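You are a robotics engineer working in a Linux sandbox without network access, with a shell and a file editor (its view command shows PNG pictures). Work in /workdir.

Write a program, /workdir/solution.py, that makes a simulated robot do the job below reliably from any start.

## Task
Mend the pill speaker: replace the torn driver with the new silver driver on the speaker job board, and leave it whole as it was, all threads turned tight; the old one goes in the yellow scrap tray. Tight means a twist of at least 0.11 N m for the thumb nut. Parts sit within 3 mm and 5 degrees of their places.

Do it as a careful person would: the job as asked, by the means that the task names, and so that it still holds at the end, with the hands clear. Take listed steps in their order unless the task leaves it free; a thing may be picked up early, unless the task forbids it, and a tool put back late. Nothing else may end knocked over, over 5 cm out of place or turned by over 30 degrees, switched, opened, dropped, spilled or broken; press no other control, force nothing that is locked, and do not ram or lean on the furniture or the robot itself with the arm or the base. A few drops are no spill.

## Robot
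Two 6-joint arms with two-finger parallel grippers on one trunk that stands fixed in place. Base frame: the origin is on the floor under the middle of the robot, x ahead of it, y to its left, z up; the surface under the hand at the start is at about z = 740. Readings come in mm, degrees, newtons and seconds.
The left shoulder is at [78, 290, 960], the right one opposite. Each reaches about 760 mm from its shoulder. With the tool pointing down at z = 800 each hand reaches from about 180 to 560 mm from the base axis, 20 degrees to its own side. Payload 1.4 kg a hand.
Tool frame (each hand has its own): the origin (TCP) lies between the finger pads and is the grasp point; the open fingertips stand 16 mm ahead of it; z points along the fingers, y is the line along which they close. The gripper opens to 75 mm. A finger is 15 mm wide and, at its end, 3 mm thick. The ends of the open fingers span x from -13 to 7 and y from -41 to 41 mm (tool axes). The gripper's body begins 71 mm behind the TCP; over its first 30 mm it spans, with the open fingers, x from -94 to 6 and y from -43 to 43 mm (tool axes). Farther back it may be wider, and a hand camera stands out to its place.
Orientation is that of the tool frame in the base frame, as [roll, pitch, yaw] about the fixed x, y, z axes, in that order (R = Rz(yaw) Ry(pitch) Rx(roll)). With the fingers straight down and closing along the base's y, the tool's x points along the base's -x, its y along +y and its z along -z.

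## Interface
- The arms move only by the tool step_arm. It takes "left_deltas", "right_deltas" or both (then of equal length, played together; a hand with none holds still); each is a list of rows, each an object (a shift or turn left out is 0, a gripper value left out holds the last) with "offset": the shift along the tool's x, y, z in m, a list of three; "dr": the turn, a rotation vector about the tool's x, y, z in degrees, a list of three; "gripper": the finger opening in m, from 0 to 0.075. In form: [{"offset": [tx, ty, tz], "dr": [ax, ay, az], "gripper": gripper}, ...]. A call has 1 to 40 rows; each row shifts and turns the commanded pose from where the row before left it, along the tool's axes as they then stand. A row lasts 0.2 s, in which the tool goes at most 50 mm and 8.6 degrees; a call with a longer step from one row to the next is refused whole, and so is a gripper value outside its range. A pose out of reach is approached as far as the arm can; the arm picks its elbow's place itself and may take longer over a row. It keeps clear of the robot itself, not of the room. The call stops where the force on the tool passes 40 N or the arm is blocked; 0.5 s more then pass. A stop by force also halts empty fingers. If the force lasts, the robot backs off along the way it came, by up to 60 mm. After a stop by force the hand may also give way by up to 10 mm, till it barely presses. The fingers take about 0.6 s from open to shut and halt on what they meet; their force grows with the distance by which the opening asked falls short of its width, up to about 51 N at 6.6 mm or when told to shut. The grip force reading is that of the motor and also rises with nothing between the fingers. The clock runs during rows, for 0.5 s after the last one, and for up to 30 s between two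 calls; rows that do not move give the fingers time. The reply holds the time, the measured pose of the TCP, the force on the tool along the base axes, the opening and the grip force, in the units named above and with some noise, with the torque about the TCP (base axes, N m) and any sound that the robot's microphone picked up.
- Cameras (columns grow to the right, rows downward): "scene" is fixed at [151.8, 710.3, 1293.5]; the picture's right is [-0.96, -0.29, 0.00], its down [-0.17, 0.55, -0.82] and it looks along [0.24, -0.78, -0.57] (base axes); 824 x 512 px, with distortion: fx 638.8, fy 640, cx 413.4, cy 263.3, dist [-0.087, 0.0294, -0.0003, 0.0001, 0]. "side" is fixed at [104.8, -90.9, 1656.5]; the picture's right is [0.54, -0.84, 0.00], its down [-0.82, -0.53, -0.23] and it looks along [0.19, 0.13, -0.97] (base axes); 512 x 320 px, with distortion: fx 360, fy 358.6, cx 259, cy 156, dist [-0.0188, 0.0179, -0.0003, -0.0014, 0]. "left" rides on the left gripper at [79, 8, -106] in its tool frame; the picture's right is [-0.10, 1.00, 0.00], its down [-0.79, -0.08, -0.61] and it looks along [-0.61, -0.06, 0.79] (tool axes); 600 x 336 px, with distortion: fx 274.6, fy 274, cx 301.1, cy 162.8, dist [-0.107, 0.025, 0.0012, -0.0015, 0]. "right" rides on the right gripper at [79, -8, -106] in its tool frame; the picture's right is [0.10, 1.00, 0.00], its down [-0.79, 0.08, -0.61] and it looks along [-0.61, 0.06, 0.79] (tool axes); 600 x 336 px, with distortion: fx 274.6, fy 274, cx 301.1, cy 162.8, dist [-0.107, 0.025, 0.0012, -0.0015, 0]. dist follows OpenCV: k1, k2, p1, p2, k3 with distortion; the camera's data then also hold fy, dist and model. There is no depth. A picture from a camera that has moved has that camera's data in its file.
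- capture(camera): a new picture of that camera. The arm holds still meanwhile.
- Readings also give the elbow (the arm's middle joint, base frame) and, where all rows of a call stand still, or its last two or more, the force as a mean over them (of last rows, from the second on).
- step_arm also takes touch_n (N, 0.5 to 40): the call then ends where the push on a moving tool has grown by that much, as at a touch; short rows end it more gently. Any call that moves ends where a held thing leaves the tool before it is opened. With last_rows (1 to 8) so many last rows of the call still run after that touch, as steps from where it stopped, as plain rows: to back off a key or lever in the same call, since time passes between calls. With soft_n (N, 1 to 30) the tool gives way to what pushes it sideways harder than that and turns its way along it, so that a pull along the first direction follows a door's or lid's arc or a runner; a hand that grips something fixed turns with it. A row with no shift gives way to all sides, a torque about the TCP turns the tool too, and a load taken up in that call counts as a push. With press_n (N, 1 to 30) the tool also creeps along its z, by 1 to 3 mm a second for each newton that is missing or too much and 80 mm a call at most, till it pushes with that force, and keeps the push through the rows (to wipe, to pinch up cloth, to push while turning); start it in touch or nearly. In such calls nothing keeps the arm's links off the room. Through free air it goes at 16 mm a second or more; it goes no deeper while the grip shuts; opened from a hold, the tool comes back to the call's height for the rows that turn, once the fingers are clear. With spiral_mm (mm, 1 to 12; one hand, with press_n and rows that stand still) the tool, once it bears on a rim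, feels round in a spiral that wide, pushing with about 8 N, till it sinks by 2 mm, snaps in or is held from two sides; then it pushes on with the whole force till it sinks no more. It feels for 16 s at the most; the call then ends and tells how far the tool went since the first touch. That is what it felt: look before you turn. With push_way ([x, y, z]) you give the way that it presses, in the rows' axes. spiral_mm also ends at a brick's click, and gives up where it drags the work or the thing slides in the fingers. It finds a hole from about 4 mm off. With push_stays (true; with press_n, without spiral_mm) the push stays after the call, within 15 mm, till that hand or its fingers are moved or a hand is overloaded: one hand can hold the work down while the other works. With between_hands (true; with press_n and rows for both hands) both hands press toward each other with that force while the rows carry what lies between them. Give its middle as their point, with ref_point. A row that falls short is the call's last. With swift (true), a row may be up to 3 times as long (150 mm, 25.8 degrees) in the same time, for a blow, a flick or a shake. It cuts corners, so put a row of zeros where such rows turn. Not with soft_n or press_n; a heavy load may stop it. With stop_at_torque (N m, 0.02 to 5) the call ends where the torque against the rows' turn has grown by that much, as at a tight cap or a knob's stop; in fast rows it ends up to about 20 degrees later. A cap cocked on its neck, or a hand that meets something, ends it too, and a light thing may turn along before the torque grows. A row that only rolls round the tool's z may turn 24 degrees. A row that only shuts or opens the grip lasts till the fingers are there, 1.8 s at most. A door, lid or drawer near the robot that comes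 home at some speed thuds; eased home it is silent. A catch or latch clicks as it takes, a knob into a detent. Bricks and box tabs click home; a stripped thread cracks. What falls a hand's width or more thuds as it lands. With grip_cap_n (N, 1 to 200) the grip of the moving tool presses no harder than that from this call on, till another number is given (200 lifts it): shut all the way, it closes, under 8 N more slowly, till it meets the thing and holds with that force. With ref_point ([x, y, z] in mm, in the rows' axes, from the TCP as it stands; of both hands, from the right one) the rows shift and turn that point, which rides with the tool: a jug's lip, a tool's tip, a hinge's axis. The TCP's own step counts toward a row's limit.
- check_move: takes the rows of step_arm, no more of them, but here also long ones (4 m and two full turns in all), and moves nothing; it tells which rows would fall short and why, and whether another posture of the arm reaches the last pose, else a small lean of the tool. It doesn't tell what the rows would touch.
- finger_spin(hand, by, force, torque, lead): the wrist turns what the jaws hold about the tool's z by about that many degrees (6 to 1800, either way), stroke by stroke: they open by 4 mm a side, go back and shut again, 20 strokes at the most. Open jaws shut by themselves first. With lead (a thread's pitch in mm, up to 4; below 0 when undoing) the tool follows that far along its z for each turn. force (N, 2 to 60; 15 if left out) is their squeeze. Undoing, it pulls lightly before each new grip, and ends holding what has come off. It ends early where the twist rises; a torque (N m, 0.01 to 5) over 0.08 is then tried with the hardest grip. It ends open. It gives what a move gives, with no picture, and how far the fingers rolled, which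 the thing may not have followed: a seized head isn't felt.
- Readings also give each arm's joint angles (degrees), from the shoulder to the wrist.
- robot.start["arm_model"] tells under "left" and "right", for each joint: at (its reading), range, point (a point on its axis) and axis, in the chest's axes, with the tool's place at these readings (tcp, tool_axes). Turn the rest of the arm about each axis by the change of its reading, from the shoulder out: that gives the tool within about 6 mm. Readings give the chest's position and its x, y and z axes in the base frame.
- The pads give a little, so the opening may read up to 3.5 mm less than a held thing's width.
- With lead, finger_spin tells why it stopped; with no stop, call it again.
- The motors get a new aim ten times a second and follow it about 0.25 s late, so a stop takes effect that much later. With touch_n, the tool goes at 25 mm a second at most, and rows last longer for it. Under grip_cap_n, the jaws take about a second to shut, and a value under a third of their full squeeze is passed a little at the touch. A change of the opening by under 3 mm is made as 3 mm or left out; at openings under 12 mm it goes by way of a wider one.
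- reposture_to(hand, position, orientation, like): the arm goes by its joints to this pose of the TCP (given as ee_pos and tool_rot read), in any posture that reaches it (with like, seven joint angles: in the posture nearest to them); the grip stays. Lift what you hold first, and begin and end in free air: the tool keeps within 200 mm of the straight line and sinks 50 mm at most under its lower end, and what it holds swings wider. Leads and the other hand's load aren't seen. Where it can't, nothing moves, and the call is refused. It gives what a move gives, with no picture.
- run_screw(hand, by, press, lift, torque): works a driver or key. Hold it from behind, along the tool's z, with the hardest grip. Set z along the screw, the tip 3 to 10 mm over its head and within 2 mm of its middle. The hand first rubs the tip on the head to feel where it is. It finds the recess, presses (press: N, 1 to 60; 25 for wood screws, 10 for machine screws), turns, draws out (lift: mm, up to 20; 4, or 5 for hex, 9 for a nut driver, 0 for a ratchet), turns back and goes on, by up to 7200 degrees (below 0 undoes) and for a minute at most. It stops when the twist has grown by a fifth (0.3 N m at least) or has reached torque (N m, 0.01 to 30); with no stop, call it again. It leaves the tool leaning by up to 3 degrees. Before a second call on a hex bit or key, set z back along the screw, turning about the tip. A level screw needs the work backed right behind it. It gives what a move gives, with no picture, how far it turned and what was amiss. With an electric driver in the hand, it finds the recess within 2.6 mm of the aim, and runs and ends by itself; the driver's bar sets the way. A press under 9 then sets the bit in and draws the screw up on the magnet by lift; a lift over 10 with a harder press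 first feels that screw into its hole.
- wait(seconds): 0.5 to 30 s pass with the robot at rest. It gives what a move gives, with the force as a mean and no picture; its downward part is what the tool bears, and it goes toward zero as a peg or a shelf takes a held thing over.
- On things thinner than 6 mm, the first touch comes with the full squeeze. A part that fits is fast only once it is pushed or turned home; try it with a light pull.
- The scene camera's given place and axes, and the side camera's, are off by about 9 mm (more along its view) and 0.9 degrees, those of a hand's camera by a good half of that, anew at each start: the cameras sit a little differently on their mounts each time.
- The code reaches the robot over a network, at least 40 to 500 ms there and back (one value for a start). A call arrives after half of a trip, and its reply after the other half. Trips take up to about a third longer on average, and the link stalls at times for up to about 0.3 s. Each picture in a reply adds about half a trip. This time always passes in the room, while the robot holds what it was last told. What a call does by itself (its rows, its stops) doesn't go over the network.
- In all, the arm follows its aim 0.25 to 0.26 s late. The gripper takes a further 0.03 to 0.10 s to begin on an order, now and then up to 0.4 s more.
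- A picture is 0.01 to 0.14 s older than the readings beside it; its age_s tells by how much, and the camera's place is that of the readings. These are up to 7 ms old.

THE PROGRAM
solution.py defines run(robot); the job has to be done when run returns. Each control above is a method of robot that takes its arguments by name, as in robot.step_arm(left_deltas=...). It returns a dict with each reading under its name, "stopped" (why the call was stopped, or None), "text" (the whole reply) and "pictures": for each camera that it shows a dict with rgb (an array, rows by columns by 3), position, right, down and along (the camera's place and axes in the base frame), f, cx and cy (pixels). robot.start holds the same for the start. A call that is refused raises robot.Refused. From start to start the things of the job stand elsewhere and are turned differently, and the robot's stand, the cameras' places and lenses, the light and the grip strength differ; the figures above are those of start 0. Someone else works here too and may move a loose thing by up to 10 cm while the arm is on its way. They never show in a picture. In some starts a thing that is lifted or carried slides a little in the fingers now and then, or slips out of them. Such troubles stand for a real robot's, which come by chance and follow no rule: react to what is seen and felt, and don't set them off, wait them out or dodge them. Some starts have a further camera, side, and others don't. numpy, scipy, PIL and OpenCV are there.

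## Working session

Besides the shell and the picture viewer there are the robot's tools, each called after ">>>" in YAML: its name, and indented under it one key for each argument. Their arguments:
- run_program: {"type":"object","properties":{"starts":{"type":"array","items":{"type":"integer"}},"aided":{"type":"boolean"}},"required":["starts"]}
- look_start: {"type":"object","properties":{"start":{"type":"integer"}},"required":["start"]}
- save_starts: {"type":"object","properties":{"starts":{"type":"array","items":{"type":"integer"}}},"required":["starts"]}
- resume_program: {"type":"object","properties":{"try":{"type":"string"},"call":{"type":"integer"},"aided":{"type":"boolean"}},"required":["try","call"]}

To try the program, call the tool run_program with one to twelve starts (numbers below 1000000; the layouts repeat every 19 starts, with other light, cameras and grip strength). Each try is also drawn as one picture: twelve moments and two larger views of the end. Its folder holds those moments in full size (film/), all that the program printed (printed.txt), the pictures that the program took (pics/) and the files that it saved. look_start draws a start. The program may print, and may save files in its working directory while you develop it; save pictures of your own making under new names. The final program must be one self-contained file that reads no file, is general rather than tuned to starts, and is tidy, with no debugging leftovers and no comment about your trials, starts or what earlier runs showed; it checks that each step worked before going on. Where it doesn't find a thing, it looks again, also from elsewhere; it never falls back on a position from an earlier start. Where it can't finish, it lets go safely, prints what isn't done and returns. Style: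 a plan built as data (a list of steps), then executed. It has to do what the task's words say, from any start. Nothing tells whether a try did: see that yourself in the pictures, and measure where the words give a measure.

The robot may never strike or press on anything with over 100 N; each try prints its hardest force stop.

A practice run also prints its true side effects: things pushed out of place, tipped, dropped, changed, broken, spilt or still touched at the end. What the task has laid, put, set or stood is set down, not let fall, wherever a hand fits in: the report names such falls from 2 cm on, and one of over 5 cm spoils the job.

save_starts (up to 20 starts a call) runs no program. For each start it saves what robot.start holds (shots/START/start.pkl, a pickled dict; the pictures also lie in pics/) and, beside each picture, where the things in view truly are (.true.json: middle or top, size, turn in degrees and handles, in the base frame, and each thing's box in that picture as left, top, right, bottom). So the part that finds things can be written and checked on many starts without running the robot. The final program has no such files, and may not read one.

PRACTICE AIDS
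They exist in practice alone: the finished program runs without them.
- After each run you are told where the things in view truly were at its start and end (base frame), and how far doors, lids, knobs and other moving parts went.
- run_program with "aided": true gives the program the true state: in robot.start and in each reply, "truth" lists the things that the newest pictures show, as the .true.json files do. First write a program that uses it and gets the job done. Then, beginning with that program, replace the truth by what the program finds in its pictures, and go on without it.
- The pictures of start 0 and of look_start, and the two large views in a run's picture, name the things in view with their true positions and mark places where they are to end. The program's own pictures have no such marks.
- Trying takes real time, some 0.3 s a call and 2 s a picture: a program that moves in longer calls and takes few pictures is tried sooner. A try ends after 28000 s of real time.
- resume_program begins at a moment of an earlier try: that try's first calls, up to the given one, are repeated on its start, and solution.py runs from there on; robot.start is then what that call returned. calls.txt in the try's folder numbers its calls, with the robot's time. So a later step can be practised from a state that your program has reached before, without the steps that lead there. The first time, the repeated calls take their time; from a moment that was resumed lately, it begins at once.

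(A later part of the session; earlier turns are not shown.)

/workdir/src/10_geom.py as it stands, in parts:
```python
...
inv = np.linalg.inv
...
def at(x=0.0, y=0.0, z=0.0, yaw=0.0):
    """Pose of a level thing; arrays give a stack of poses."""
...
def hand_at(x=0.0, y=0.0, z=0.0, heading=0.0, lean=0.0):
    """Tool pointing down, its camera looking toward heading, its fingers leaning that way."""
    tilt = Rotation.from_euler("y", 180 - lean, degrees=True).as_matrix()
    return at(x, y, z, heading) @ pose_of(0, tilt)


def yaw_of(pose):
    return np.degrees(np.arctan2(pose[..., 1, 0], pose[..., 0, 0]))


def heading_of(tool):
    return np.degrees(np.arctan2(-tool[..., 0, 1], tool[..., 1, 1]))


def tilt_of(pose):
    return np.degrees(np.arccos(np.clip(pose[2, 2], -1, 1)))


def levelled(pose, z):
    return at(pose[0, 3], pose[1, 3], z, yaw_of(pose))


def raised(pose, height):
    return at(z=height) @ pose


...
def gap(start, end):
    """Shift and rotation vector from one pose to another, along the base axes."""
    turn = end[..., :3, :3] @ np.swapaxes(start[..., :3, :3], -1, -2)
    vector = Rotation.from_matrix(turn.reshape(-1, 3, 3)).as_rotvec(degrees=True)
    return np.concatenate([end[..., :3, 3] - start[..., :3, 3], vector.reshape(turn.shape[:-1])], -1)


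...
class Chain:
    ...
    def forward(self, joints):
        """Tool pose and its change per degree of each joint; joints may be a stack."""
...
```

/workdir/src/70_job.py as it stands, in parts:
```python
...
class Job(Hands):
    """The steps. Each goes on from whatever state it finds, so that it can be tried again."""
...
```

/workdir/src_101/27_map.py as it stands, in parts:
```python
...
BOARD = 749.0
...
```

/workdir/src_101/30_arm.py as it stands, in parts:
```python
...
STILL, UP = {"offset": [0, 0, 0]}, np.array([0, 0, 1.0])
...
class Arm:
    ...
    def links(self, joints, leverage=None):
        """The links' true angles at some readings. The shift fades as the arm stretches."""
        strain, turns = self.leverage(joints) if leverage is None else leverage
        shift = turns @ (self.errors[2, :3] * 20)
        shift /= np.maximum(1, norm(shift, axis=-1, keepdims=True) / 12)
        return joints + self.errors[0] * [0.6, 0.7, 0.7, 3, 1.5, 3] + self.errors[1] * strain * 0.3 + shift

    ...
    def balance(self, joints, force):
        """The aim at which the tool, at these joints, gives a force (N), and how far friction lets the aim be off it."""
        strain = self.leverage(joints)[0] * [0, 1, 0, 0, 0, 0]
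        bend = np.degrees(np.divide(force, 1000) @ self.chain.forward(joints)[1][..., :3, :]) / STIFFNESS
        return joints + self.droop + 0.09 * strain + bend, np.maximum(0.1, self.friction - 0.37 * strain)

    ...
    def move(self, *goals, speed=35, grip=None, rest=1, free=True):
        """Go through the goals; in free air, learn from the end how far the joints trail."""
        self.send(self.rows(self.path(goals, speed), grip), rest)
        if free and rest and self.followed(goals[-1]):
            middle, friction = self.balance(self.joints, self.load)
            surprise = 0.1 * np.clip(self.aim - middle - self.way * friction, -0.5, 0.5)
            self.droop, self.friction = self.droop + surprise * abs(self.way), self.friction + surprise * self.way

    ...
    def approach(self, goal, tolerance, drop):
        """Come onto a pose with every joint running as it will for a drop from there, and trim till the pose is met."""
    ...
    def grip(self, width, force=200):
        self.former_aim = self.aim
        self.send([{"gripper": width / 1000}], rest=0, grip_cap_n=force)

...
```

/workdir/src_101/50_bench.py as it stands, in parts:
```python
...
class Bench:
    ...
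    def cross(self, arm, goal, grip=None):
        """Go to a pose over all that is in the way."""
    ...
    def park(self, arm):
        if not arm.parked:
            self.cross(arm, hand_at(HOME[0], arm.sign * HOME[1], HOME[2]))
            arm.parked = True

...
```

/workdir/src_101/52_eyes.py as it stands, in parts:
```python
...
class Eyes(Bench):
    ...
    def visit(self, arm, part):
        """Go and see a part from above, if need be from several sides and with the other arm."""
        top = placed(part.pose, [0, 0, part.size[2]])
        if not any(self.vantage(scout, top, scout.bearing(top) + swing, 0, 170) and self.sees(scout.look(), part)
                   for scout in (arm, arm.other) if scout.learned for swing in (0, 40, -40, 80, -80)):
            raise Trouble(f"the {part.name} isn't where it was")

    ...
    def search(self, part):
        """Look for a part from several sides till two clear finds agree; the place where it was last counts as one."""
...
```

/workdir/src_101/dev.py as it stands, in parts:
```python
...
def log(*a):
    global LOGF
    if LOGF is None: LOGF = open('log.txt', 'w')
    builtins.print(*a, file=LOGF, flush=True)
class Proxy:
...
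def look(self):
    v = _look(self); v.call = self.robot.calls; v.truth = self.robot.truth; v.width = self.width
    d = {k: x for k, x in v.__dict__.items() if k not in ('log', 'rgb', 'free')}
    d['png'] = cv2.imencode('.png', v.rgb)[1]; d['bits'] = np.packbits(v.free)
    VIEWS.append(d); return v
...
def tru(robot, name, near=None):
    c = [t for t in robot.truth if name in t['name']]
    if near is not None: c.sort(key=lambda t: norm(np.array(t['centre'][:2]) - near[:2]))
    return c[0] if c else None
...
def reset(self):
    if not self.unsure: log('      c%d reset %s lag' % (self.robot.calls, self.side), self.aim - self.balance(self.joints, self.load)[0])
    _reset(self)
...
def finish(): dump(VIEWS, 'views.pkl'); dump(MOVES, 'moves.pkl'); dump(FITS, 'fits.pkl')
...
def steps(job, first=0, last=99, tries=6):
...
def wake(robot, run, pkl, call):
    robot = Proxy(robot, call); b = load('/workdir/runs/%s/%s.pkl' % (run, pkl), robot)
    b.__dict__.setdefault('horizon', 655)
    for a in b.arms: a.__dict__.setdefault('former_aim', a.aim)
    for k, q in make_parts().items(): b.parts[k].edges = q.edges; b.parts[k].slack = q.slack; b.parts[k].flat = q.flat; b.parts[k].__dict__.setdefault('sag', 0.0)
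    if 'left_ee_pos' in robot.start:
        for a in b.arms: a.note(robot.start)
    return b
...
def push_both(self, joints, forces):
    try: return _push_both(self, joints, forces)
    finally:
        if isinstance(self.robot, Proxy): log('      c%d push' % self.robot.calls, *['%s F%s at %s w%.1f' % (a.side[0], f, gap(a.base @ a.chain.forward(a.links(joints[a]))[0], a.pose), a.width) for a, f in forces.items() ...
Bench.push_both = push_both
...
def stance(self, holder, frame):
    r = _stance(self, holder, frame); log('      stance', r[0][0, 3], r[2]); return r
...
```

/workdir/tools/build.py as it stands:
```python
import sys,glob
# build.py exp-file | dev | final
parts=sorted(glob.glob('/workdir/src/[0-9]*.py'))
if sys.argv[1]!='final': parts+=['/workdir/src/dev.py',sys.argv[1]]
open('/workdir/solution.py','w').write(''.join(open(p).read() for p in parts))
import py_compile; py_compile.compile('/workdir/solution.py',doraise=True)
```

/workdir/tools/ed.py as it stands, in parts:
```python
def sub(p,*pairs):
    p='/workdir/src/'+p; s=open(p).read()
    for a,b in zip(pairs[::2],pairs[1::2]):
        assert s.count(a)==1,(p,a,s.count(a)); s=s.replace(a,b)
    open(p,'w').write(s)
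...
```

```bash
cd /workdir && cat > tools/ps.py <<'EOF'
import sys,glob,cv2,numpy as np
run,cols,scale=sys.argv[1],int(sys.argv[2]),float(sys.argv[3]); ims=[]
for n in sys.argv[4:]:
    f=glob.glob('/workdir/runs/%s/pics/%03d_*.png'%(run,int(n)))[0]; im=cv2.resize(cv2.imread(f),None,fx=scale,fy=scale,interpolation=cv2.INTER_CUBIC if scale>1 else cv2.INTER_AREA)
    cv2.putText(im,n,(3,16),0,.6,(0,255,255),2); ims.append(im)
while len(ims)%cols: ims.append(ims[0]*0)
cv2.imwrite('/workdir/tmp/a.png',np.vstack([np.hstack(ims[i:i+cols]) for i in range(0,len(ims),cols)]))
EOF
python tools/ps.py 101_start101 2 1.1 616 625 627 631 634 637 642 654; grep -n "T:" runs/087_start84/log.txt | tail -4 | cut -c1-420; grep -n "press_home" -A12 runs/087_start84/log.txt | head -24 | cut -c1-200
```

```text
358:    T: housing [361.0, -21.0, 776.0] 121.0 0; silv [385.0, -62.0, 775.0] -59.0 0; silv [337.0, 20.0, 774.0] 121.0 0; gasket [361.0, -20.0, 790.0] 120.0 1; plate [361.0, -21.0, 799.0] 120.0 1; nut [408.0, -101.0, 803.0] 39.0 0; nut [314.0, 59.0, 799.0] 156.0 0; grille [372.0, 114.0, 768.0] -45.0 0; torn [159.0, -73.0, 766.0] -119.0 0
375:    T: housing [361.0, -21.0, 776.0] 120.0 0; silv [384.0, -63.0, 775.0] -60.0 0; silv [337.0, 20.0, 774.0] 120.0 0; gasket [361.0, -20.0, 790.0] 120.0 1; plate [360.0, -21.0, 799.0] 120.0 1; nut [407.0, -102.0, 803.0] 3.0 0; nut [314.0, 59.0, 799.0] 156.0 0; grille [372.0, 114.0, 768.0] -45.0 0; torn [159.0, -73.0, 766.0] -119.0 0
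391:    T: housing [361.0, -21.0, 776.0] 120.0 0; silv [384.0, -63.0, 775.0] -60.0 0; silv [337.0, 20.0, 774.0] 120.0 0; gasket [360.0, -20.0, 790.0] 120.0 1; plate [360.0, -21.0, 799.0] 120.0 1; nut [407.0, -102.0, 803.0] 3.0 0; nut [315.0, 60.0, 799.0] 149.0 0; grille [372.0, 114.0, 768.0] -45.0 0; torn [159.0, -73.0, 766.0] -119.0 0
407:    T: housing [360.0, -21.0, 776.0] 120.0 0; silv [384.0, -63.0, 775.0] -60.0 0; silv [337.0, 20.0, 774.0] 120.0 0; gasket [360.0, -20.0, 790.0] 120.0 1; plate [360.0, -21.0, 799.0] 120.0 1; nut [407.0, -102.0, 803.0] 3.0 0; grille [360.0, -21.0, 792.0] 120.0 0; torn [159.0, -73.0, 766.0] -119.0 0
408:  press_home c867 t1782
409-      c869 r speaker  [360.5 -21.4 751.3] -60.0 d [-0.2  0.2  2.3 -0.2 -0.   0.1] ag 0.00
410-      c879 r speaker  [360.1 -20.3 751.1] -59.9 d [-0.4  1.1  2.1 -0.1  0.   0.1] ag 0.00
411-      c889 r speaker  [360.2 -21.2 751.1] -59.8 d [ 0.1 -0.9  2.1 -0.2  0.   0. ] ag 0.00
412-      c899 r speaker  [360.2 -20.2 751.3] -59.8 d [ 0.1  1.   2.3 -0.1 -0.   0. ] ag 0.00
413-      c909 r speaker  [360.4 -20.6 751.3] -59.8 d [ 0.2 -0.4  2.3 -0.1 -0.1  0. ] ag 0.00
414:   TROUBLE the grille doesn't go home  @ _run_code:88/<module>:75/put_in:2040/press_home:1831
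415-  regroup c917 t1867
416-      c918 reset right lag [-0.2 -1.3 -0.6  0.5  0.4 -0.8]
417-  search c920 t1870 torn driver
418-    -> False cpu 9.4 [ 252.4 -114.1  749.8] 24
419-  search c935 t1911 speaker
420-      c938 r speaker  [360.  -22.1 751. ] -59.8 d [-0.4 -1.5  2.  -0.1 -0.2 -0. ] ag 0.00
421-    -> True cpu 0.2 [360.  -22.1 751. ] -60
422-  survey c938 t1921
423-  reallot c960 t1955
424-    -> 20 cpu 0.0
425:  press_home c960 t1955
426-      c962 r speaker  [361.  -22.2 751.2] -60.1 d [ 0.9 -0.2  2.2 -0.  -0.  -0.3] ag 0.00
427-      c972 r speaker  [360.2 -21.3 751.2] -59.9 d [-0.7  1.   2.2 -0.2 -0.   0.2] ag 0.00
428-      c982 r speaker  [360.3 -21.  751.1] -59.9 d [ 0.   0.3  2.1 -0.1 -0.   0. ] ag 0.00
429-      c992 r speaker  [360.1 -21.4 751.1] -59.9 d [-0.2 -0.4  2.1 -0.2 -0.1 -0. ] ag 0.00
430-      c1002 r speaker  [360.6 -21.4 751.3] -60.0 d [ 0.5  0.   2.3 -0.2 -0.1 -0.1] ag 0.00
431:   TROUBLE the grille doesn't go home  @ _run_code:88/<module>:75/put_in:2040/press_home:1831
```

View /workdir/tmp/a.png

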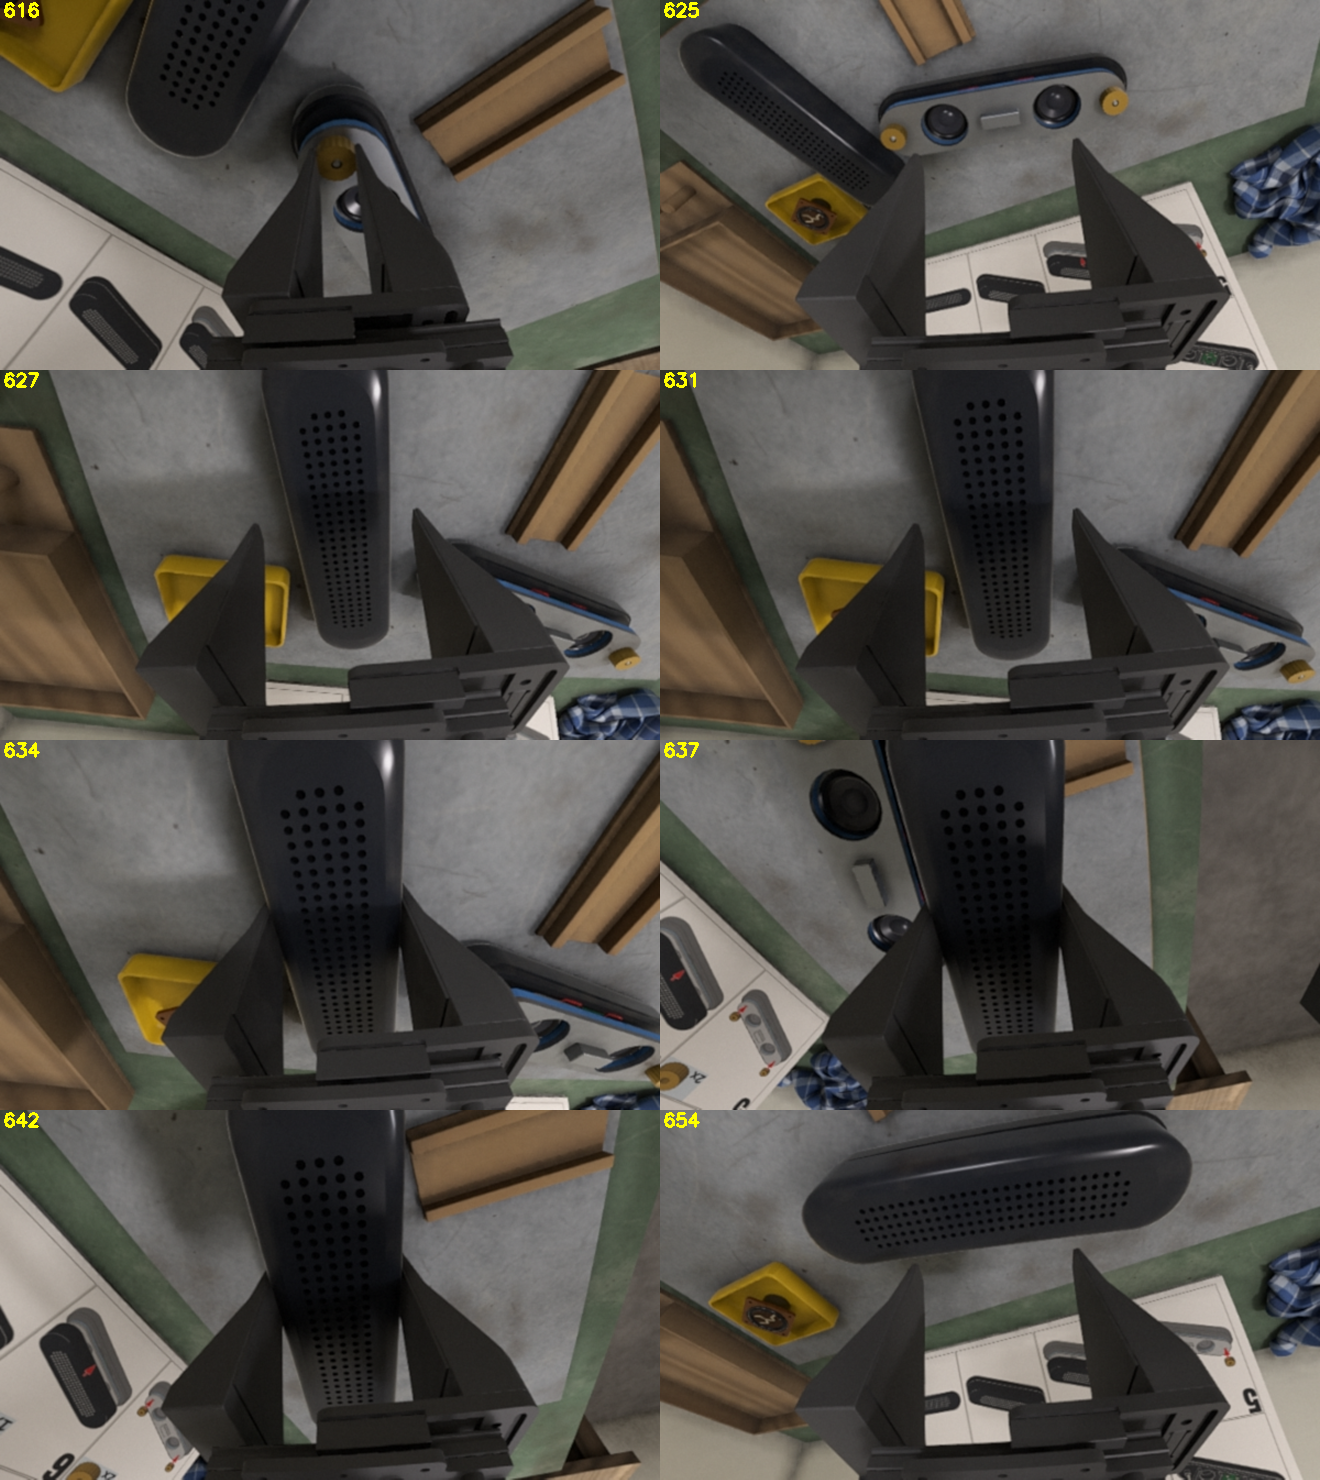

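```bash
cd /workdir && grep -n "stance" -A14 runs/087_start76/log.txt | head -16 | cut -c1-330; python - <<'EOF'
exec(open('/workdir/tools/ed.py').read())
sub('dev.py',"""*['%s F%s at %s w%.1f' % (a.side[0], f, gap(a.base @ a.chain.forward(a.links(joints[a]))[0], a.pose), a.width) for a, f in forces.items()])""",
"""*['%s F%s at %s w%.1f' % (a.side[0], f, gap(a.base @ a.chain.forward(a.links(joints[a]))[0], a.pose), a.width) for a, f in forces.items()]); log('           ', *['%s R%s M%s q%s e%s' % (a.side[0], np.array(self.robot.last[a.side + '_contact_force']), np.array(self.robot.last[a.side + '_moment']), a.joints.round().astype(int), (a.aim - a.joints).round().astype(int)) for a in forces])""")
EOF
cat > exp/e48.py <<'EOF'
def run(robot):
    b = Job(Proxy(robot)); log(b.left.chain.low, b.left.chain.high)
    steps(b, 0, 5, tries=1)
EOF
python tools/build.py exp/e48.py
```

```text
56:      stance -47.0 0.04
57-      c160 push l F[  0.1   0.3 -16. ] at [ 0.7  1.8 -0.   0.3 -0.2  0.1] w57.8 r F[-0.1 -0.3  8. ] at [ 1.1  0.9  1.8  0.4 -0.2 -0. ] w57.2
58-   ! 161 step_arm None ['heard: pop']
59-      c161 push l F[  0.1   0.4 -19. ] at [ 0.7  2.8 -0.1  0.4 -0.3  0.1] w57.8 r F[-0.1 -0.4 11. ] at [ 1.3  1.3  2.9  0.6 -0.2 -0. ] w57.2
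60-   ! 162 step_arm None ['heard: snap']
61-      c162 push l F[-0. -0. -3.] at [ 0.8  0.7  0.6 -0.1 -0.2  0.1] w57.8 r F[0. 0. 3.] at [  0.3   0.3 -13.4   0.1  -0.   -0.1] w57.2
62-      c163 push l F[  0.1   0.5 -22. ] at [ 0.6  2.3 -0.   0.4 -0.2  0. ] w57.8 r F[-0.1 -0.5 14. ] at [ 2.1  1.6  4.   0.7 -0.2 -0.1] w57.2
63-      c164 push l F[  0.2   0.7 -25. ] at [ 0.2  2.2 -0.1  0.4 -0.2  0. ] w57.8 r F[-0.2 -0.7 17. ] at [ 3.   1.4  4.8  0.7 -0.3 -0.2] w57.2
64-      c165 push l F[  0.2   0.8 -28. ] at [ 0.4  2.8 -0.1  0.4 -0.2  0.1] w57.8 r F[-0.2 -0.8 20. ] at [ 2.9  2.5  5.7  0.9 -0.4 -0.2] w57.2
65-      c166 push l F[  0.2   0.9 -31. ] at [-2.6  3.  -2.4  0.5  0.3  0.2] w57.8 r F[-0.2 -0.9 23. ] at [ 4.1  2.5  6.4  1.1 -0.5 -0.3] w57.2
66-      c167 push l F[  0.3   1.  -33. ] at [-3.1  3.2 -4.3  0.4  0.5  0.2] w57.8 r F[-0.3 -1.  26. ] at [ 5.2  2.7  7.4  1.3 -0.6 -0.3] w57.2
67-   ! 168 step_arm stopped in row 6 (right hand): the arm was blocked; the commanded pose is now the measured one ['stopped in row 6 (right hand): the arm was blocked; the commanded pose is now the measured one']
68-   TROUBLE the arms stopped in row 6 (right hand): the arm was blocked  @ take_out:2007/pull_grille:1800/draw_apart:1774/push_both:2301/push_both:994
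69-      c168 push l F[  0.3   1.1 -33. ] at [ 0.  -0.5  0.9 -0.8 -0.1  0.1] w57.8 r F[-0.3 -1.1 29. ] at [ 0.8 -1.4  4.8  0.3 -0.4 -0.1] w57.2
70-  regroup c168 t318
--
```

>>> run_program:
  starts: [109,89]
  aided: true

```text
start 109: the program ran to its end; ended at 346 s after 180 calls; force stops 0; side effects: none; picture: runs/102_start109/film.png
truly, at the start (base frame, mm): pill speaker housing middle [473.0, 199.0, 776.0], turned -93.0 degrees; silver driver middle [344.0, 269.0, 762.0], turned 108.0 degrees; pill speaker grille middle [473.0, 199.0, 790.0], turned -93.0 degrees; yellow scrap tray top [364.0, -78.0, 753.0], turned -40.0 degrees; parts rest middle [250.0, 56.0, 756.0], turned -90.0 degrees; scrap tray middle [364.0, -78.0, 759.0], turned 140.0 degrees; speaker job board middle [345.0, 57.0, 744.0], turned -90.0 degrees; solder reel middle [231.0, -340.0, 754.0], turned -85.0 degrees; speaker leaflet middle [649.0, -20.0, 873.0], turned -84.0 degrees; blue cloth middle [647.0, 384.0, 762.0], its own corners [[666.0, 322.0, 741.0], [586.0, 292.0, 758.0], [618.0, 447.0, 741.0], [788.0, 339.0, 760.0]], 19% lying open
truly, at the end (base frame, mm): pill speaker housing middle [382.0, 143.0, 776.0], turned -105.0 degrees; silver driver middle [344.0, 269.0, 762.0], turned 108.0 degrees; silver driver middle [370.0, 97.0, 775.0], turned -105.0 degrees; driver gasket middle [382.0, 143.0, 787.0], turned -105.0 degrees; clamp plate middle [382.0, 143.0, 796.0], turned -105.0 degrees; thumb nut middle [406.0, 233.0, 799.0], turned -105.0 degrees; thumb nut middle [359.0, 53.0, 799.0], turned -105.0 degrees; pill speaker grille middle [459.0, 37.0, 768.0], turned -90.0 degrees; torn driver middle [395.0, 189.0, 775.0], turned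 -105.0 degrees; yellow scrap tray top [364.0, -78.0, 753.0], turned -40.0 degrees; scrap tray middle [364.0, -78.0, 759.0], turned 140.0 degrees; speaker job board middle [345.0, 57.0, 744.0], turned -90.0 degrees; speaker leaflet middle [649.0, -20.0, 873.0], turned -84.0 degrees; parts rest middle [250.0, 56.0, 756.0], turned -90.0 degrees; solder reel middle [231.0, -340.0, 754.0], turned -85.0 degrees; wooden caddy middle [471.0, -430.0, 762.0], turned -90.0 degrees
DONE call 180 t 346.0

start 89: the program ran to its end; ended at 371 s after 170 calls; force stops 0; side effects: none; picture: runs/102_start89/film.png
truly, at the start (base frame, mm): pill speaker housing middle [408.0, 74.0, 776.0], turned -95.0 degrees; silver driver middle [418.0, 285.0, 762.0], turned 111.0 degrees; pill speaker grille middle [408.0, 74.0, 790.0], turned -95.0 degrees; yellow scrap tray top [287.0, -31.0, 753.0], turned -94.0 degrees; scrap tray middle [287.0, -31.0, 759.0], turned 86.0 degrees; parts rest middle [214.0, 90.0, 756.0], turned -91.0 degrees; speaker job board middle [309.0, 88.0, 744.0], turned -91.0 degrees; solder reel middle [181.0, -290.0, 754.0], turned -85.0 degrees; speaker leaflet middle [628.0, 59.0, 873.0], turned -90.0 degrees; wooden caddy middle [421.0, -380.0, 762.0], turned -90.0 degrees; solder reel middle [181.0, -376.0, 754.0], turned -94.0 degrees; flux tin middle [181.0, -460.0, 755.0], turned -90.0 degrees
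truly, at the end (base frame, mm): pill speaker housing middle [354.0, 147.0, 776.0], turned -90.0 degrees; silver driver middle [418.0, 285.0, 762.0], turned 111.0 degrees; silver driver middle [353.0, 99.0, 775.0], turned -90.0 degrees; driver gasket middle [354.0, 147.0, 787.0], turned -90.0 degrees; clamp plate middle [354.0, 147.0, 796.0], turned -90.0 degrees; thumb nut middle [354.0, 240.0, 799.0], turned -90.0 degrees; thumb nut middle [353.0, 54.0, 799.0], turned -90.0 degrees; pill speaker grille middle [376.0, -93.0, 768.0], turned -104.0 degrees; torn driver middle [354.0, 195.0, 775.0], turned -90.0 degrees; yellow scrap tray top [287.0, -31.0, 753.0], turned -94.0 degrees; scrap tray middle [287.0, -31.0, 759.0], turned 86.0 degrees; speaker job board middle [309.0, 88.0, 744.0], turned -91.0 degrees; solder reel middle [181.0, -290.0, 754.0], turned -85.0 degrees; solder reel middle [181.0, -376.0, 754.0], turned -94.0 degrees; parts rest middle [214.0, 90.0, 756.0], turned -91.0 degrees; speaker leaflet middle [628.0, 59.0, 873.0], turned -90.0 degrees
DONE call 170 t 370.2
```

```bash
cd /workdir && for r in 102_start109 102_start89; do head -1 runs/$r/log.txt; grep "stance" -A32 runs/$r/log.txt | grep "stance\|push\| R\[\|heard\|TROUBLE" | sed 's/  */ /g' | cut -c1-230; done
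```

```text
[-148.  -88.    2.  -88.    2. -118.] [173. 118. 175.  88. 178. 118.]
 stance -47.0 0.4
 c163 push l F[ 0.8 3.1 -16. ] at [-0.6 3.9 -1.7 0.5 0.2 0.2] w57.8 r F[-0.8 -3.1 8. ] at [ 3. -0.9 1.8 0.2 -0.2 -0.3] w57.2
 l R[-2.3 -1.8 13.3] M[-0.2 0. 0. ] q[ 11 33 115 31 60 -93] e[0 4 2 0 7 1] r R[ 0. 0.7 -7.4] M[0. 0.1 0.1] q[ 46 36 116 -25 66 -18] e[ 0 -2 -1 -5 -1 0]
 c164 push l F[ 1.1 4.3 -19. ] at [-0.9 3.7 -2.2 0.6 0.2 0.1] w57.8 r F[-1.1 -4.3 11. ] at [ 2.7 -0.1 2.3 0.3 -0.3 -0.2] w57.2
 l R[-1.4 -3.8 16.1] M[-0.3 0. 0. ] q[ 11 33 115 31 60 -93] e[0 4 2 1 9 1] r R[ 2.4 3.4 -10.2] M[-0. 0.1 0.1] q[ 46 36 116 -25 66 -18] e[ 0 -3 -2 -6 -1 0]
 ! 165 step_arm None ['heard: pop']
 c165 push l F[ 1.4 5.4 -22. ] at [-0.7 4.3 -2.7 0.7 0.2 0.2] w57.8 r F[-1.4 -5.4 14. ] at [ 3.4 -0.3 3.1 0.3 -0.4 -0.3] w57.2
 l R[-1.6 -4.2 19. ] M[-0.5 0.3 -0.1] q[ 11 33 115 31 60 -93] e[-1 5 2 1 10 1] r R[ 0.6 2.2 -10.2] M[-0.5 0.1 0.1] q[ 46 36 116 -25 66 -18] e[ 0 -4 -2 -8 -1 0]
 c166 push l F[-0. -0. -3.] at [ 0.4 1.7 0.5 0. -0.1 0.1] w57.8 r F[0. 0. 3.] at [ 1.4 -0.3 -12.9 -0. -0.1 -0.2] w57.2
 l R[-0.4 -0.7 3.2] M[ 0.2 -0.1 0.1] q[ 11 32 115 31 60 -93] e[0 1 0 0 1 0] r R[ 2.1 3.9 -9.7] M[-0. -0. 0.] q[ 46 36 116 -25 66 -18] e[ 0 -3 -1 0 -1 0]
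[-148.  -88.    2.  -88.    2. -118.] [173. 118. 175.  88. 178. 118.]
 stance -38.0 0.04
 c152 push r F[ -0. -0.3 -16. ] at [-0.8 -3.5 -2.9 -0.6 0.5 -0.2] w58.0 l F[0. 0.3 8. ] at [ 1. 1.1 1.4 -0.2 -0.2 0.3] w57.2
 r R[ 1.8 2.2 14. ] M[-0.1 0.1 0. ] q[ 52 49 86 20 72 -34] e[0 5 3 6 2 0] l R[-0.9 -1. -8.7] M[ 0.2 -0.1 0. ] q[ 3 22 129 25 40 -88] e[ 0 -2 -1 -1 -4 0]
 c153 push r F[ -0. -0.4 -19. ] at [-1. -4.5 -3.8 -0.8 0.6 -0.2] w58.0 l F[ 0. 0.4 11. ] at [ 0.6 -0.5 1.8 -0.1 -0.2 0.1] w57.2
 r R[ 1.2 1.5 16.6] M[ 0.1 0. -0. ] q[ 52 49 86 20 73 -34] e[0 6 4 8 3 0] l R[ 0.4 -0.2 -10.4] M[ 0.1 -0. -0.1] q[ 3 22 129 25 40 -87] e[ 0 -2 -1 -1 -6 0]
 c154 push r F[ -0. -0.6 -22. ] at [-4. -5.2 -5.6 -1.1 0.8 0. ] w58.0 l F[ 0. 0.6 14. ] at [ 1. 0. 2.1 -0.3 -0.2 0.1] w57.2
 r R[ 1.5 0.4 19. ] M[ 0.1 -0. -0. ] q[ 52 49 86 20 72 -34] e[0 7 4 9 3 0] l R[ -0.5 -0.7 -13.4] M[ 0.1 -0.1 0.1] q[ 3 22 129 26 40 -88] e[ 0 -3 -1 -1 -7 0]
 ! 155 step_arm None ['heard: pop']
 c155 push r F[ -0. -0.7 -25. ] at [-4. -6.1 -6.6 -1.2 0.9 -0. ] w58.0 l F[ 0. 0.7 17. ] at [ 1.9 0. 5.7 -0.5 -0.3 0.3] w57.2
 r R[ 2.6 2.5 21.8] M[0.2 0.1 0. ] q[ 52 49 87 20 72 -34] e[ 0 8 5 11 4 0] l R[ -0.7 0.7 -10.3] M[ 0.6 -0. -0.1] q[ 3 21 129 26 40 -87] e[ 0 -3 -2 -2 -9 0]
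 c156 push r F[-0. -0. -3.] at [ 1.2 -0.9 0.3 0.1 0.1 -0.2] w58.0 l F[0. 0. 3.] at [ 0.4 -0.8 -3.1 -0.4 -0. 0.1] w57.2
 r R[0.3 0.6 1.5] M[ 0.1 -0.1 -0. ] q[ 52 49 86 19 72 -34] e[0 1 0 1 1 0] l R[ 1.8 -1.2 -5.5] M[0.2 0. 0.1] q[ 3 20 129 28 40 -88] e[ 0 -2 0 1 -1 0]
```

```bash
cd /workdir && grep "==== s04" runs/102_start*/log.txt; cat > exp/e49.py <<'EOF'
def run(robot):
    b = self = wake(robot, '102_start109', 's04', 137)
    for a in b.arms: a.parked = False; a.reset()
    b.speaker.pose = at(383, 126, BOARD, yaw_of(b.speaker.pose))
    out = open('pull.txt', 'w')
    try:
        grille, (_, holder, _) = self.grille, self.pull(); puller = holder.other
        self.visit(self.worker, self.speaker); frame = levelled(self.pull()[2], BOARD); self.park(self.worker)
        hold, pull, share = self.stance(holder, frame)
        for arm, over, pose in ((holder, HOLD_OUT @ hold, frame @ hold), (puller, PULL_OUT @ pull, frame @ pull)):
            self.cross(arm, frame @ over, grip=75); arm.approach(frame @ raised(over, -8), 2, 30); arm.move(pose, speed=10, free=False)
        outward = share * frame[:3, 0]
        for k, (dz, lean, force) in enumerate([(0, 30, 60), (5, 30, 60), (-3, 30, 60), (0, 23, 60), (0, 30, 15)]):
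            if k:
                holder.grip(75); goal = frame @ hand_at(hold[0, 3], 0, 18 + dz, 0, lean)
                holder.move(raised(goal, 10), speed=6, free=False); holder.move(goal, speed=4, free=False)
            holder.grip(0, force)
            if not k: puller.grip(0, 60)
            rel = inv(frame) @ holder.pose
            print('\n', (dz, lean, force), 'c%d' % b.robot.calls, rel[:3, 3], 'lean %.1f' % (180 - tilt_of(rel)), 'w%.1f' % holder.width, end=' ', file=out)
            holder.look()
            joints, start = {arm: arm.joints for arm in self.arms}, puller.pose
            for p in range(8, 27, 3):
                heard = self.push_both(joints, {holder: -min(p + 8, 33) * UP - p * outward, puller: p * (UP + outward)})
                print('%d:%.1f%s' % (p, puller.pose[2, 3] - start[2, 3], heard), end=' ', file=out, flush=True)
                if 'pop' in heard: break
            holder.look(); b.robot.capture(camera='scene')
            print([(t['foot_top_z'], t['tilt']) for t in (tru(b.robot, 'grille'), tru(b.robot, 'housing')) if t], end=' ', file=out)
            popped = 'pop' in heard
            for p in (0, 10, 18, 25) if popped else ():
                heard = self.push_both(joints, {holder: -3 * UP, puller: -p * UP})
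                if 'snap' in heard: print('snap', p, end='', file=out); break
            self.push_both(joints, {holder: 0 * UP, puller: 0 * UP})
    except Trouble as t: print(t)
    finally: out.flush(); finish()
EOF
python tools/build.py exp/e49.py
```

```text
runs/102_start109/log.txt:==== s04 call 136 t 268 cpu 36
runs/102_start89/log.txt:==== s04 call 135 t 291 cpu 47
```

>>> resume_program:
  try: "101_start109"
  call: 137
  aided: true

```text
start 109: the program ran to its end; ended at 398 s after 80 calls; force stops 0; side effects: pill case is still touched; pill grille is still touched; picture: runs/103_start109/film.png
truly, at the start (base frame, mm): pill speaker housing middle [473.0, 199.0, 776.0], turned -93.0 degrees; silver driver middle [344.0, 269.0, 762.0], turned 108.0 degrees; pill speaker grille middle [473.0, 199.0, 790.0], turned -93.0 degrees; yellow scrap tray top [364.0, -78.0, 753.0], turned -40.0 degrees; parts rest middle [250.0, 56.0, 756.0], turned -90.0 degrees; scrap tray middle [364.0, -78.0, 759.0], turned 140.0 degrees; speaker job board middle [345.0, 57.0, 744.0], turned -90.0 degrees; solder reel middle [231.0, -340.0, 754.0], turned -85.0 degrees; speaker leaflet middle [649.0, -20.0, 873.0], turned -84.0 degrees; blue cloth middle [647.0, 384.0, 762.0], its own corners [[666.0, 322.0, 741.0], [586.0, 292.0, 758.0], [618.0, 447.0, 741.0], [788.0, 339.0, 760.0]], 19% lying open
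truly, at the end (base frame, mm): pill speaker housing middle [389.0, 128.0, 777.0], turned -104.0 degrees; silver driver middle [344.0, 269.0, 762.0], turned 108.0 degrees; silver driver middle [378.0, 81.0, 775.0], turned -104.0 degrees; driver gasket middle [390.0, 128.0, 788.0], turned -104.0 degrees; clamp plate middle [390.0, 128.0, 797.0], turned -104.0 degrees; thumb nut middle [411.0, 218.0, 799.0], turned -104.0 degrees; thumb nut middle [368.0, 37.0, 799.0], turned -104.0 degrees; pill speaker grille middle [392.0, 139.0, 812.0], turned -103.0 degrees; speaker job board middle [345.0, 57.0, 744.0], turned -90.0 degrees; parts rest middle [250.0, 56.0, 756.0], turned -90.0 degrees; scrap tray middle [364.0, -78.0, 759.0], turned 140.0 degrees; speaker leaflet middle [649.0, -20.0, 873.0], turned -84.0 degrees; blue cloth middle [647.0, 384.0, 762.0], its own corners [[666.0, 322.0, 741.0], [586.0, 292.0, 758.0], [618.0, 447.0, 741.0], [788.0, 339.0, 760.0]], 19% lying open
the arms stopped in row 4 (left hand): the arm was blocked (hand on the other arm)
```

```bash
cd /workdir && cat runs/103*/pull.txt; echo; grep "stance\|TROUBLE\| ! " runs/103*/log.txt | head -20 | cut -c1-250
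```

```text
 (0, 30, 60) c163 [-44.   -0.3  16.3] lean 30.0 w57.8 8:1.6 11:2.2 14:2.8 17:6.1pop [([774.0, 813.0], 0), ([749.0, 804.0], 0)] snap 25
 (5, 30, 60) c179 [-43.6   0.5  22.9] lean 30.0 w57.8 8:1.5 11:2.1 14:2.9 17:3.3 20:3.9 23:6.9pop [([771.0, 814.0], 1), ([749.0, 804.0], 0)] 
 (-3, 30, 60) c197 [-44.1   2.5  16.1] lean 29.9 w57.8 8:1.6 11:2.5 14:9.1 17:10.4 20:18.1 23:26.7 26:37.9 [([771.0, 864.0], 14), ([749.0, 804.0], 0)] 
 (0, 23, 60) c212 [-45.3   3.4  18. ] lean 22.8 w57.8 8:2.5 11:3.5 14:4.9 
      stance -44.0 0.28
   ! 168 step_arm None ['heard: pop']
   ! 174 step_arm None ['heard: snap']
   ! 186 step_arm None ['heard: pop']
   ! 217 step_arm stopped in row 4 (left hand): the arm was blocked (hand on the other arm); the commanded pose is now the measured one ['stopped in row 4 (left hand): the arm was blocked (hand on the other arm); the commanded pose is now the measure
   TROUBLE the arms stopped in row 4 (left hand): the arm was blocked (hand on the other arm)  @ _run_module_as_main:203/_run_code:88/<module>:75/push_both:2409/push_both:1018
```

```bash
cd /workdir && cat > exp/e50.py <<'EOF'
def run(robot):
    b = self = wake(robot, '102_start109', 's04', 161)
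    for a in b.arms: a.parked = False; a.aim = a.balance(a.joints, a.load)[0]
    b.speaker.pose = at(383, 126, BOARD, -104)
    out = open('pull.txt', 'w')
    try:
        holder, puller = b.left, b.right
        frame = b.speaker.pose
        outward = 0.28 * frame[:3, 0]
        for k, force in enumerate([None, 12, 'open']):
            if force == 'open': holder.grip(64)
            elif force: holder.grip(66); holder.grip(0, force)
            print('\n', force, 'c%d' % b.robot.calls, end=' ', file=out)
            for a in b.arms:
                rel = inv(frame) @ a.pose
                print(rel[:3, 3], 'lean %.1f hd %.1f roll %.1f' % (180 - tilt_of(rel), heading_of(rel), np.degrees(rel[2, 1])), 'w%.1f' % a.width, end=' ', file=out)
            holder.look(); puller.look()
            joints, start = {arm: arm.joints for arm in self.arms}, puller.pose
            for p in range(8, 27, 3):
                heard = self.push_both(joints, {holder: -min(p + 8, 33) * UP - p * outward, puller: p * (UP + outward)})
                print('%d:%.1f%s' % (p, puller.pose[2, 3] - start[2, 3], heard), end=' ', file=out, flush=True)
                if 'pop' in heard: break
            holder.look(); puller.look(); b.robot.capture(camera='scene')
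            print([(t['centre'], t['foot_top_z'], t['tilt']) for t in (tru(b.robot, 'grille'), tru(b.robot, 'housing')) if t], end=' ', file=out)
            if 'pop' in heard: break
            self.push_both(joints, {holder: 0 * UP, puller: 0 * UP})
    except Trouble as t: print(t)
    finally: out.flush(); finish()
EOF
python tools/build.py exp/e50.py
```

```text
(no output)
```

>>> resume_program:
  try: "101_start109"
  call: 161
  aided: true

```text
start 109: the program ran to its end; ended at 333 s after 10 calls; force stops 0; side effects: pill case is still touched; pill grille is still touched; picture: runs/104_start109/film.png
truly, at the start (base frame, mm): pill speaker housing middle [473.0, 199.0, 776.0], turned -93.0 degrees; silver driver middle [344.0, 269.0, 762.0], turned 108.0 degrees; pill speaker grille middle [473.0, 199.0, 790.0], turned -93.0 degrees; yellow scrap tray top [364.0, -78.0, 753.0], turned -40.0 degrees; parts rest middle [250.0, 56.0, 756.0], turned -90.0 degrees; scrap tray middle [364.0, -78.0, 759.0], turned 140.0 degrees; speaker job board middle [345.0, 57.0, 744.0], turned -90.0 degrees; solder reel middle [231.0, -340.0, 754.0], turned -85.0 degrees; speaker leaflet middle [649.0, -20.0, 873.0], turned -84.0 degrees; blue cloth middle [647.0, 384.0, 762.0], its own corners [[666.0, 322.0, 741.0], [586.0, 292.0, 758.0], [618.0, 447.0, 741.0], [788.0, 339.0, 760.0]], 19% lying open
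truly, at the end (base frame, mm): pill speaker housing middle [385.0, 128.0, 776.0], turned -104.0 degrees; silver driver middle [344.0, 269.0, 762.0], turned 108.0 degrees; pill speaker grille middle [385.0, 129.0, 794.0], turned -104.0 degrees; yellow scrap tray top [364.0, -78.0, 753.0], turned -40.0 degrees; speaker job board middle [345.0, 57.0, 744.0], turned -90.0 degrees; parts rest middle [250.0, 56.0, 756.0], turned -90.0 degrees; scrap tray middle [364.0, -78.0, 759.0], turned 140.0 degrees; speaker leaflet middle [649.0, -20.0, 873.0], turned -84.0 degrees; blue cloth middle [647.0, 384.0, 762.0], its own corners [[666.0, 322.0, 741.0], [586.0, 292.0, 758.0], [618.0, 447.0, 741.0], [788.0, 339.0, 760.0]], 19% lying open; solder reel middle [231.0, -340.0, 754.0], turned -85.0 degrees
```

```bash
cd /workdir && cat runs/104*/pull.txt; echo; grep "push\| R\[\|heard\|TROUBLE" runs/104*/log.txt | sed 's/  */ /g' | cut -c1-230 | head -16
```

```text
 None c161 [-45.1   2.1  16.5] lean 30.0 hd -0.1 roll 0.0 w57.8 [50.   1.1 51.5] lean 54.9 hd 179.6 roll 0.1 w57.2 8:1.4 11:2.1 14:2.5 17:3.2 20:5.7pop [([385.0, 129.0, 793.0], [773.0, 813.0], 0), ([385.0, 128.0, 776.0], [749.0, 804.0], 0)] 
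 c164 push l F[ 0.5 2.2 -16. ] at [-1.3 1.3 -2.2 0.4 0.2 0. ] w57.8 r F[-0.5 -2.2 8. ] at [ 2.3 -0.4 1.3 0.2 -0.2 -0.2] w57.2
 l R[ 1.1 1.2 17.9] M[-0.3 0.3 -0.1] q[ 14 33 115 29 60 -89] e[0 4 2 1 6 0] r R[-1.9 -2.2 -3.3] M[-0.2 0.1 0.1] q[ 44 34 119 -26 64 -19] e[ 0 -2 -2 -5 -1 0]
 c165 push l F[ 0.7 3. -19. ] at [-1.4 2.7 -2.6 0.5 0.3 0.1] w57.8 r F[-0.7 -3. 11. ] at [ 1.2 0.9 2. 0.2 -0.4 -0. ] w57.2
 l R[-1. -1.1 20.7] M[-0.3 0.1 -0.1] q[ 14 33 115 29 60 -90] e[0 4 2 1 7 0] r R[-2.3 -2.3 -6.6] M[-0. -0. 0.2] q[ 44 34 119 -26 64 -19] e[ 0 -3 -2 -7 -2 0]
 c166 push l F[ 0.9 3.8 -22. ] at [-2.6 3.2 -3.5 0.6 0.5 0.2] w57.8 r F[-0.9 -3.8 14. ] at [ 2.7 0.4 2.4 0.3 -0.4 -0.1] w57.2
 l R[-0.7 -1.4 22.7] M[-0.2 0.1 -0.1] q[ 14 33 115 29 60 -89] e[0 5 2 2 9 0] r R[-2.9 -2.1 -9.6] M[-0. -0.1 0.2] q[ 44 34 119 -26 64 -20] e[ 0 -4 -3 -9 -2 0]
 c167 push l F[ 1.2 4.6 -25. ] at [-4.2 3.9 -4.7 0.8 0.9 0.1] w57.8 r F[-1.2 -4.6 17. ] at [ 3.6 0.4 3.1 0.4 -0.6 -0.4] w57.2
 l R[-1.2 -1.5 26.1] M[-0.4 -0.1 -0.1] q[ 14 33 115 29 60 -90] e[-1 5 3 2 11 1] r R[ -1.5 -1.2 -12.4] M[0. 0.1 0.1] q[ 44 34 119 -26 64 -19] e[ 0 -5 -3 -11 -3 0]
 ! 168 step_arm None ['heard: pop']
 c168 push l F[ 1.4 5.4 -28. ] at [-5.5 4.9 -7.4 0.9 1.3 0.2] w57.8 r F[-1.4 -5.4 20. ] at [ 4.8 1.2 5.5 0.7 -0.7 -0.4] w57.2
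 l R[-0.7 -2.5 26.7] M[-0.5 0. -0.1] q[ 14 34 115 29 60 -90] e[-1 6 3 2 12 1] r R[ -2.5 -2.7 -10.9] M[-0.5 0.2 0.1] q[ 44 34 119 -26 64 -19] e[ 0 -6 -3 -13 -3 0]
```

```bash
cd /workdir && cat > tools/t77.py <<'EOF'
import glob,re,sys
rows=[]
for f in sorted(sum([glob.glob('/workdir/runs/%s/log.txt'%p) for p in sys.argv[1:]],[])):
    L=open(f).read().split('\n'); out=[]; h=''
    for i,l in enumerate(L):
        if l.strip().startswith('stance'): out.append('S'+l.split('stance')[1].replace('.0 ','/').strip())
        if 'heard' in l: h=l.split('heard: ')[1].split("'")[0][:12]
        m=re.search(r'push (\w) F\[(.*?)\] at \[(.*?)\] w(\S+) (\w) F\[(.*?)\] at \[(.*?)\]',l)
        if m:
            fz=float(m[6].split()[-1]); z=float(m[7].split()[2])
            out.append('%d:%.0f%s'%(fz,z+15*(fz==3),h.upper())); h=''
        if 'TROUBLE' in l and 'pull_grille' in l: out.append('T:'+l.split('TROUBLE')[1].split('@')[0].strip()[:28])
    if out: print(f.split('/')[3].replace('start',''),' '.join(out))
EOF
python tools/t77.py '075*' '081*' '087*' '096*'
```

```text
075_38 S-47/0.04 8:2 11:2 14:3 17:4 20:39POP 3:15
075_39 S-38/0.28 8:3 11:4 14:5 17:6POP 3:4
075_42 S-44/0.28 8:1 11:2 14:3POP 3:2SNAP 17:4 20:4 23:10POP 3:29
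075_44 S-38/0.16 8:3 11:4 14:4 17:6POP 3:2SNAP 20:8POP 3:6
075_45 S-44/0.28 8:2 11:2 14:3POP 3:2SNAP 17:4 20:5 23:5 26:34POP 3:12
075_46 S-38/0.28 8:1 11:2 14:3 17:3 20:4 23:6POP 3:8
075_47 S-41/0.28 8:1 11:2 14:3 17:3 20:4POP 3:2SNAP 23:5 26:6 29:11POP 3:38
075_49 S-38/0.28 8:2 11:2 14:3 17:3 20:5POP 3:5
075_53 S-38/0.16 8:2 11:3 14:4 17:9POP 3:16
075_56 S-38/0.04 8:1 11:1 14:2 17:4POP 3:11
081_57 S-47/0.04 8:2 11:2 14:3 17:4 20:42POP 3:12
081_58 S-41/0.16 8:3 11:4 14:4POP 3:5
081_59 S-38/0.04 8:2 11:2 14:2POP 3:2SNAP 17:3 20:4 23:4 26:4 29:5 32:35POP 3:12
081_60 S-41/0.28 8:3 11:4 14:5 17:7POP 3:7
081_62 S-38/0.04 8:1 11:2 14:2 17:2 20:3 23:3 26:4 29:33POP 3:13
081_63 S-41/0.04 8:3 11:4 14:5POP 3:6
081_65 S-41/0.16 8:1 11:1 14:2POP 3:12
081_66 S-47/0.16 8:2 11:3 14:3 17:4 20:4 23:43POP 3:12
081_67 S-38/0.04 8:1 11:2 14:2POP 3:2
081_69 S-38/0.04 8:2 11:2 14:2 17:3 20:5POP 3:7
081_70 S-41/0.28 8:2 11:2 14:3 17:3 20:4 23:5 26:5 29:6POP 3:35
081_73 S-38/0.04 8:3 11:4 14:5POP 3:5
087_74 S-44/0.28 8:2 11:3 14:4 17:4 20:5 23:6 26:42POP 3:11
087_75 S-38/0.04 8:1 11:1 14:1 17:2POP 3:2SNAP 20:3 23:5POP 3:5
087_76 S-47/0.04 8:2 11:3POP 3:2SNAP 14:4 17:5 20:6 23:6 26:7 T:the arms stopped in row 6 (r 29:5 S-47/0.04 8:2 11:3 14:4 17:4 20:5 23:49POP 3:11
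087_77 S-38/0.04 8:3 11:4 14:5 17:6 20:7 23:40POP 3:10
087_78 S-38/0.04 8:1 11:2 14:2POP 3:1SNAP 17:3 20:4 23:4 26:8POP 3:16
087_79 S-38/0.28 8:3 11:4POP 3:3
087_80 S-38/0.04 8:0 11:0 14:0POP 3:6
087_81 S-38/0.04 8:1 11:2 14:2 17:2 20:4POP 3:4
087_82 S-38/0.16 8:2 11:3 14:4 17:5 20:6 23:38POP 3:10
087_83 S-38/0.04 8:0 11:0POP 3:0SNAP 14:2 17:2 20:2 23:2 26:2 29:32POP 3:14
087_84 S-38/0.04 8:1 11:2 14:2 17:3 20:22POP 3:13
087_85 S-38/0.28 8:1 11:2 14:3 17:7POP 3:12
096_86 S-38/0.04 8:2 11:2 14:3POP 3:2
096_87 S-38/0.16 8:2 11:3 14:4 17:4 20:5 23:36POP 3:12
096_88 S-38/0.04 8:1 11:2 14:2 17:3 20:5POP 3:6
096_89 S-44/0.28 8:1 11:1 14:2 17:2POP 3:6SNAP 20:5 23:5 26:5 29:6 32:15POP 3:17
096_90 S-47/0.04 8:2 11:3 14:4 17:6POP 3:7
096_91 S-38/0.04 8:1 11:1 14:2POP 3:1SNAP 17:4POP 3:4
096_92 S-38/0.16 8:3 11:3 14:4 17:5 20:6 23:36POP 3:14
096_93 S-38/0.16 8:0 11:0 14:1 17:1POP 3:3SNAP 20:4POP 3:18
096_94 S-38/0.04 8:1 11:1 14:2 17:2 20:6POP 3:15
096_95 S-47/0.04 8:2 11:2 14:3 17:4 20:5 23:43POP 3:10
096_96 S-38/0.28 8:2 11:3 14:4POP 3:5
096_97 S-38/0.04 8:2 11:2 14:2 17:2POP 3:2SNAP 20:5POP 3:5
```

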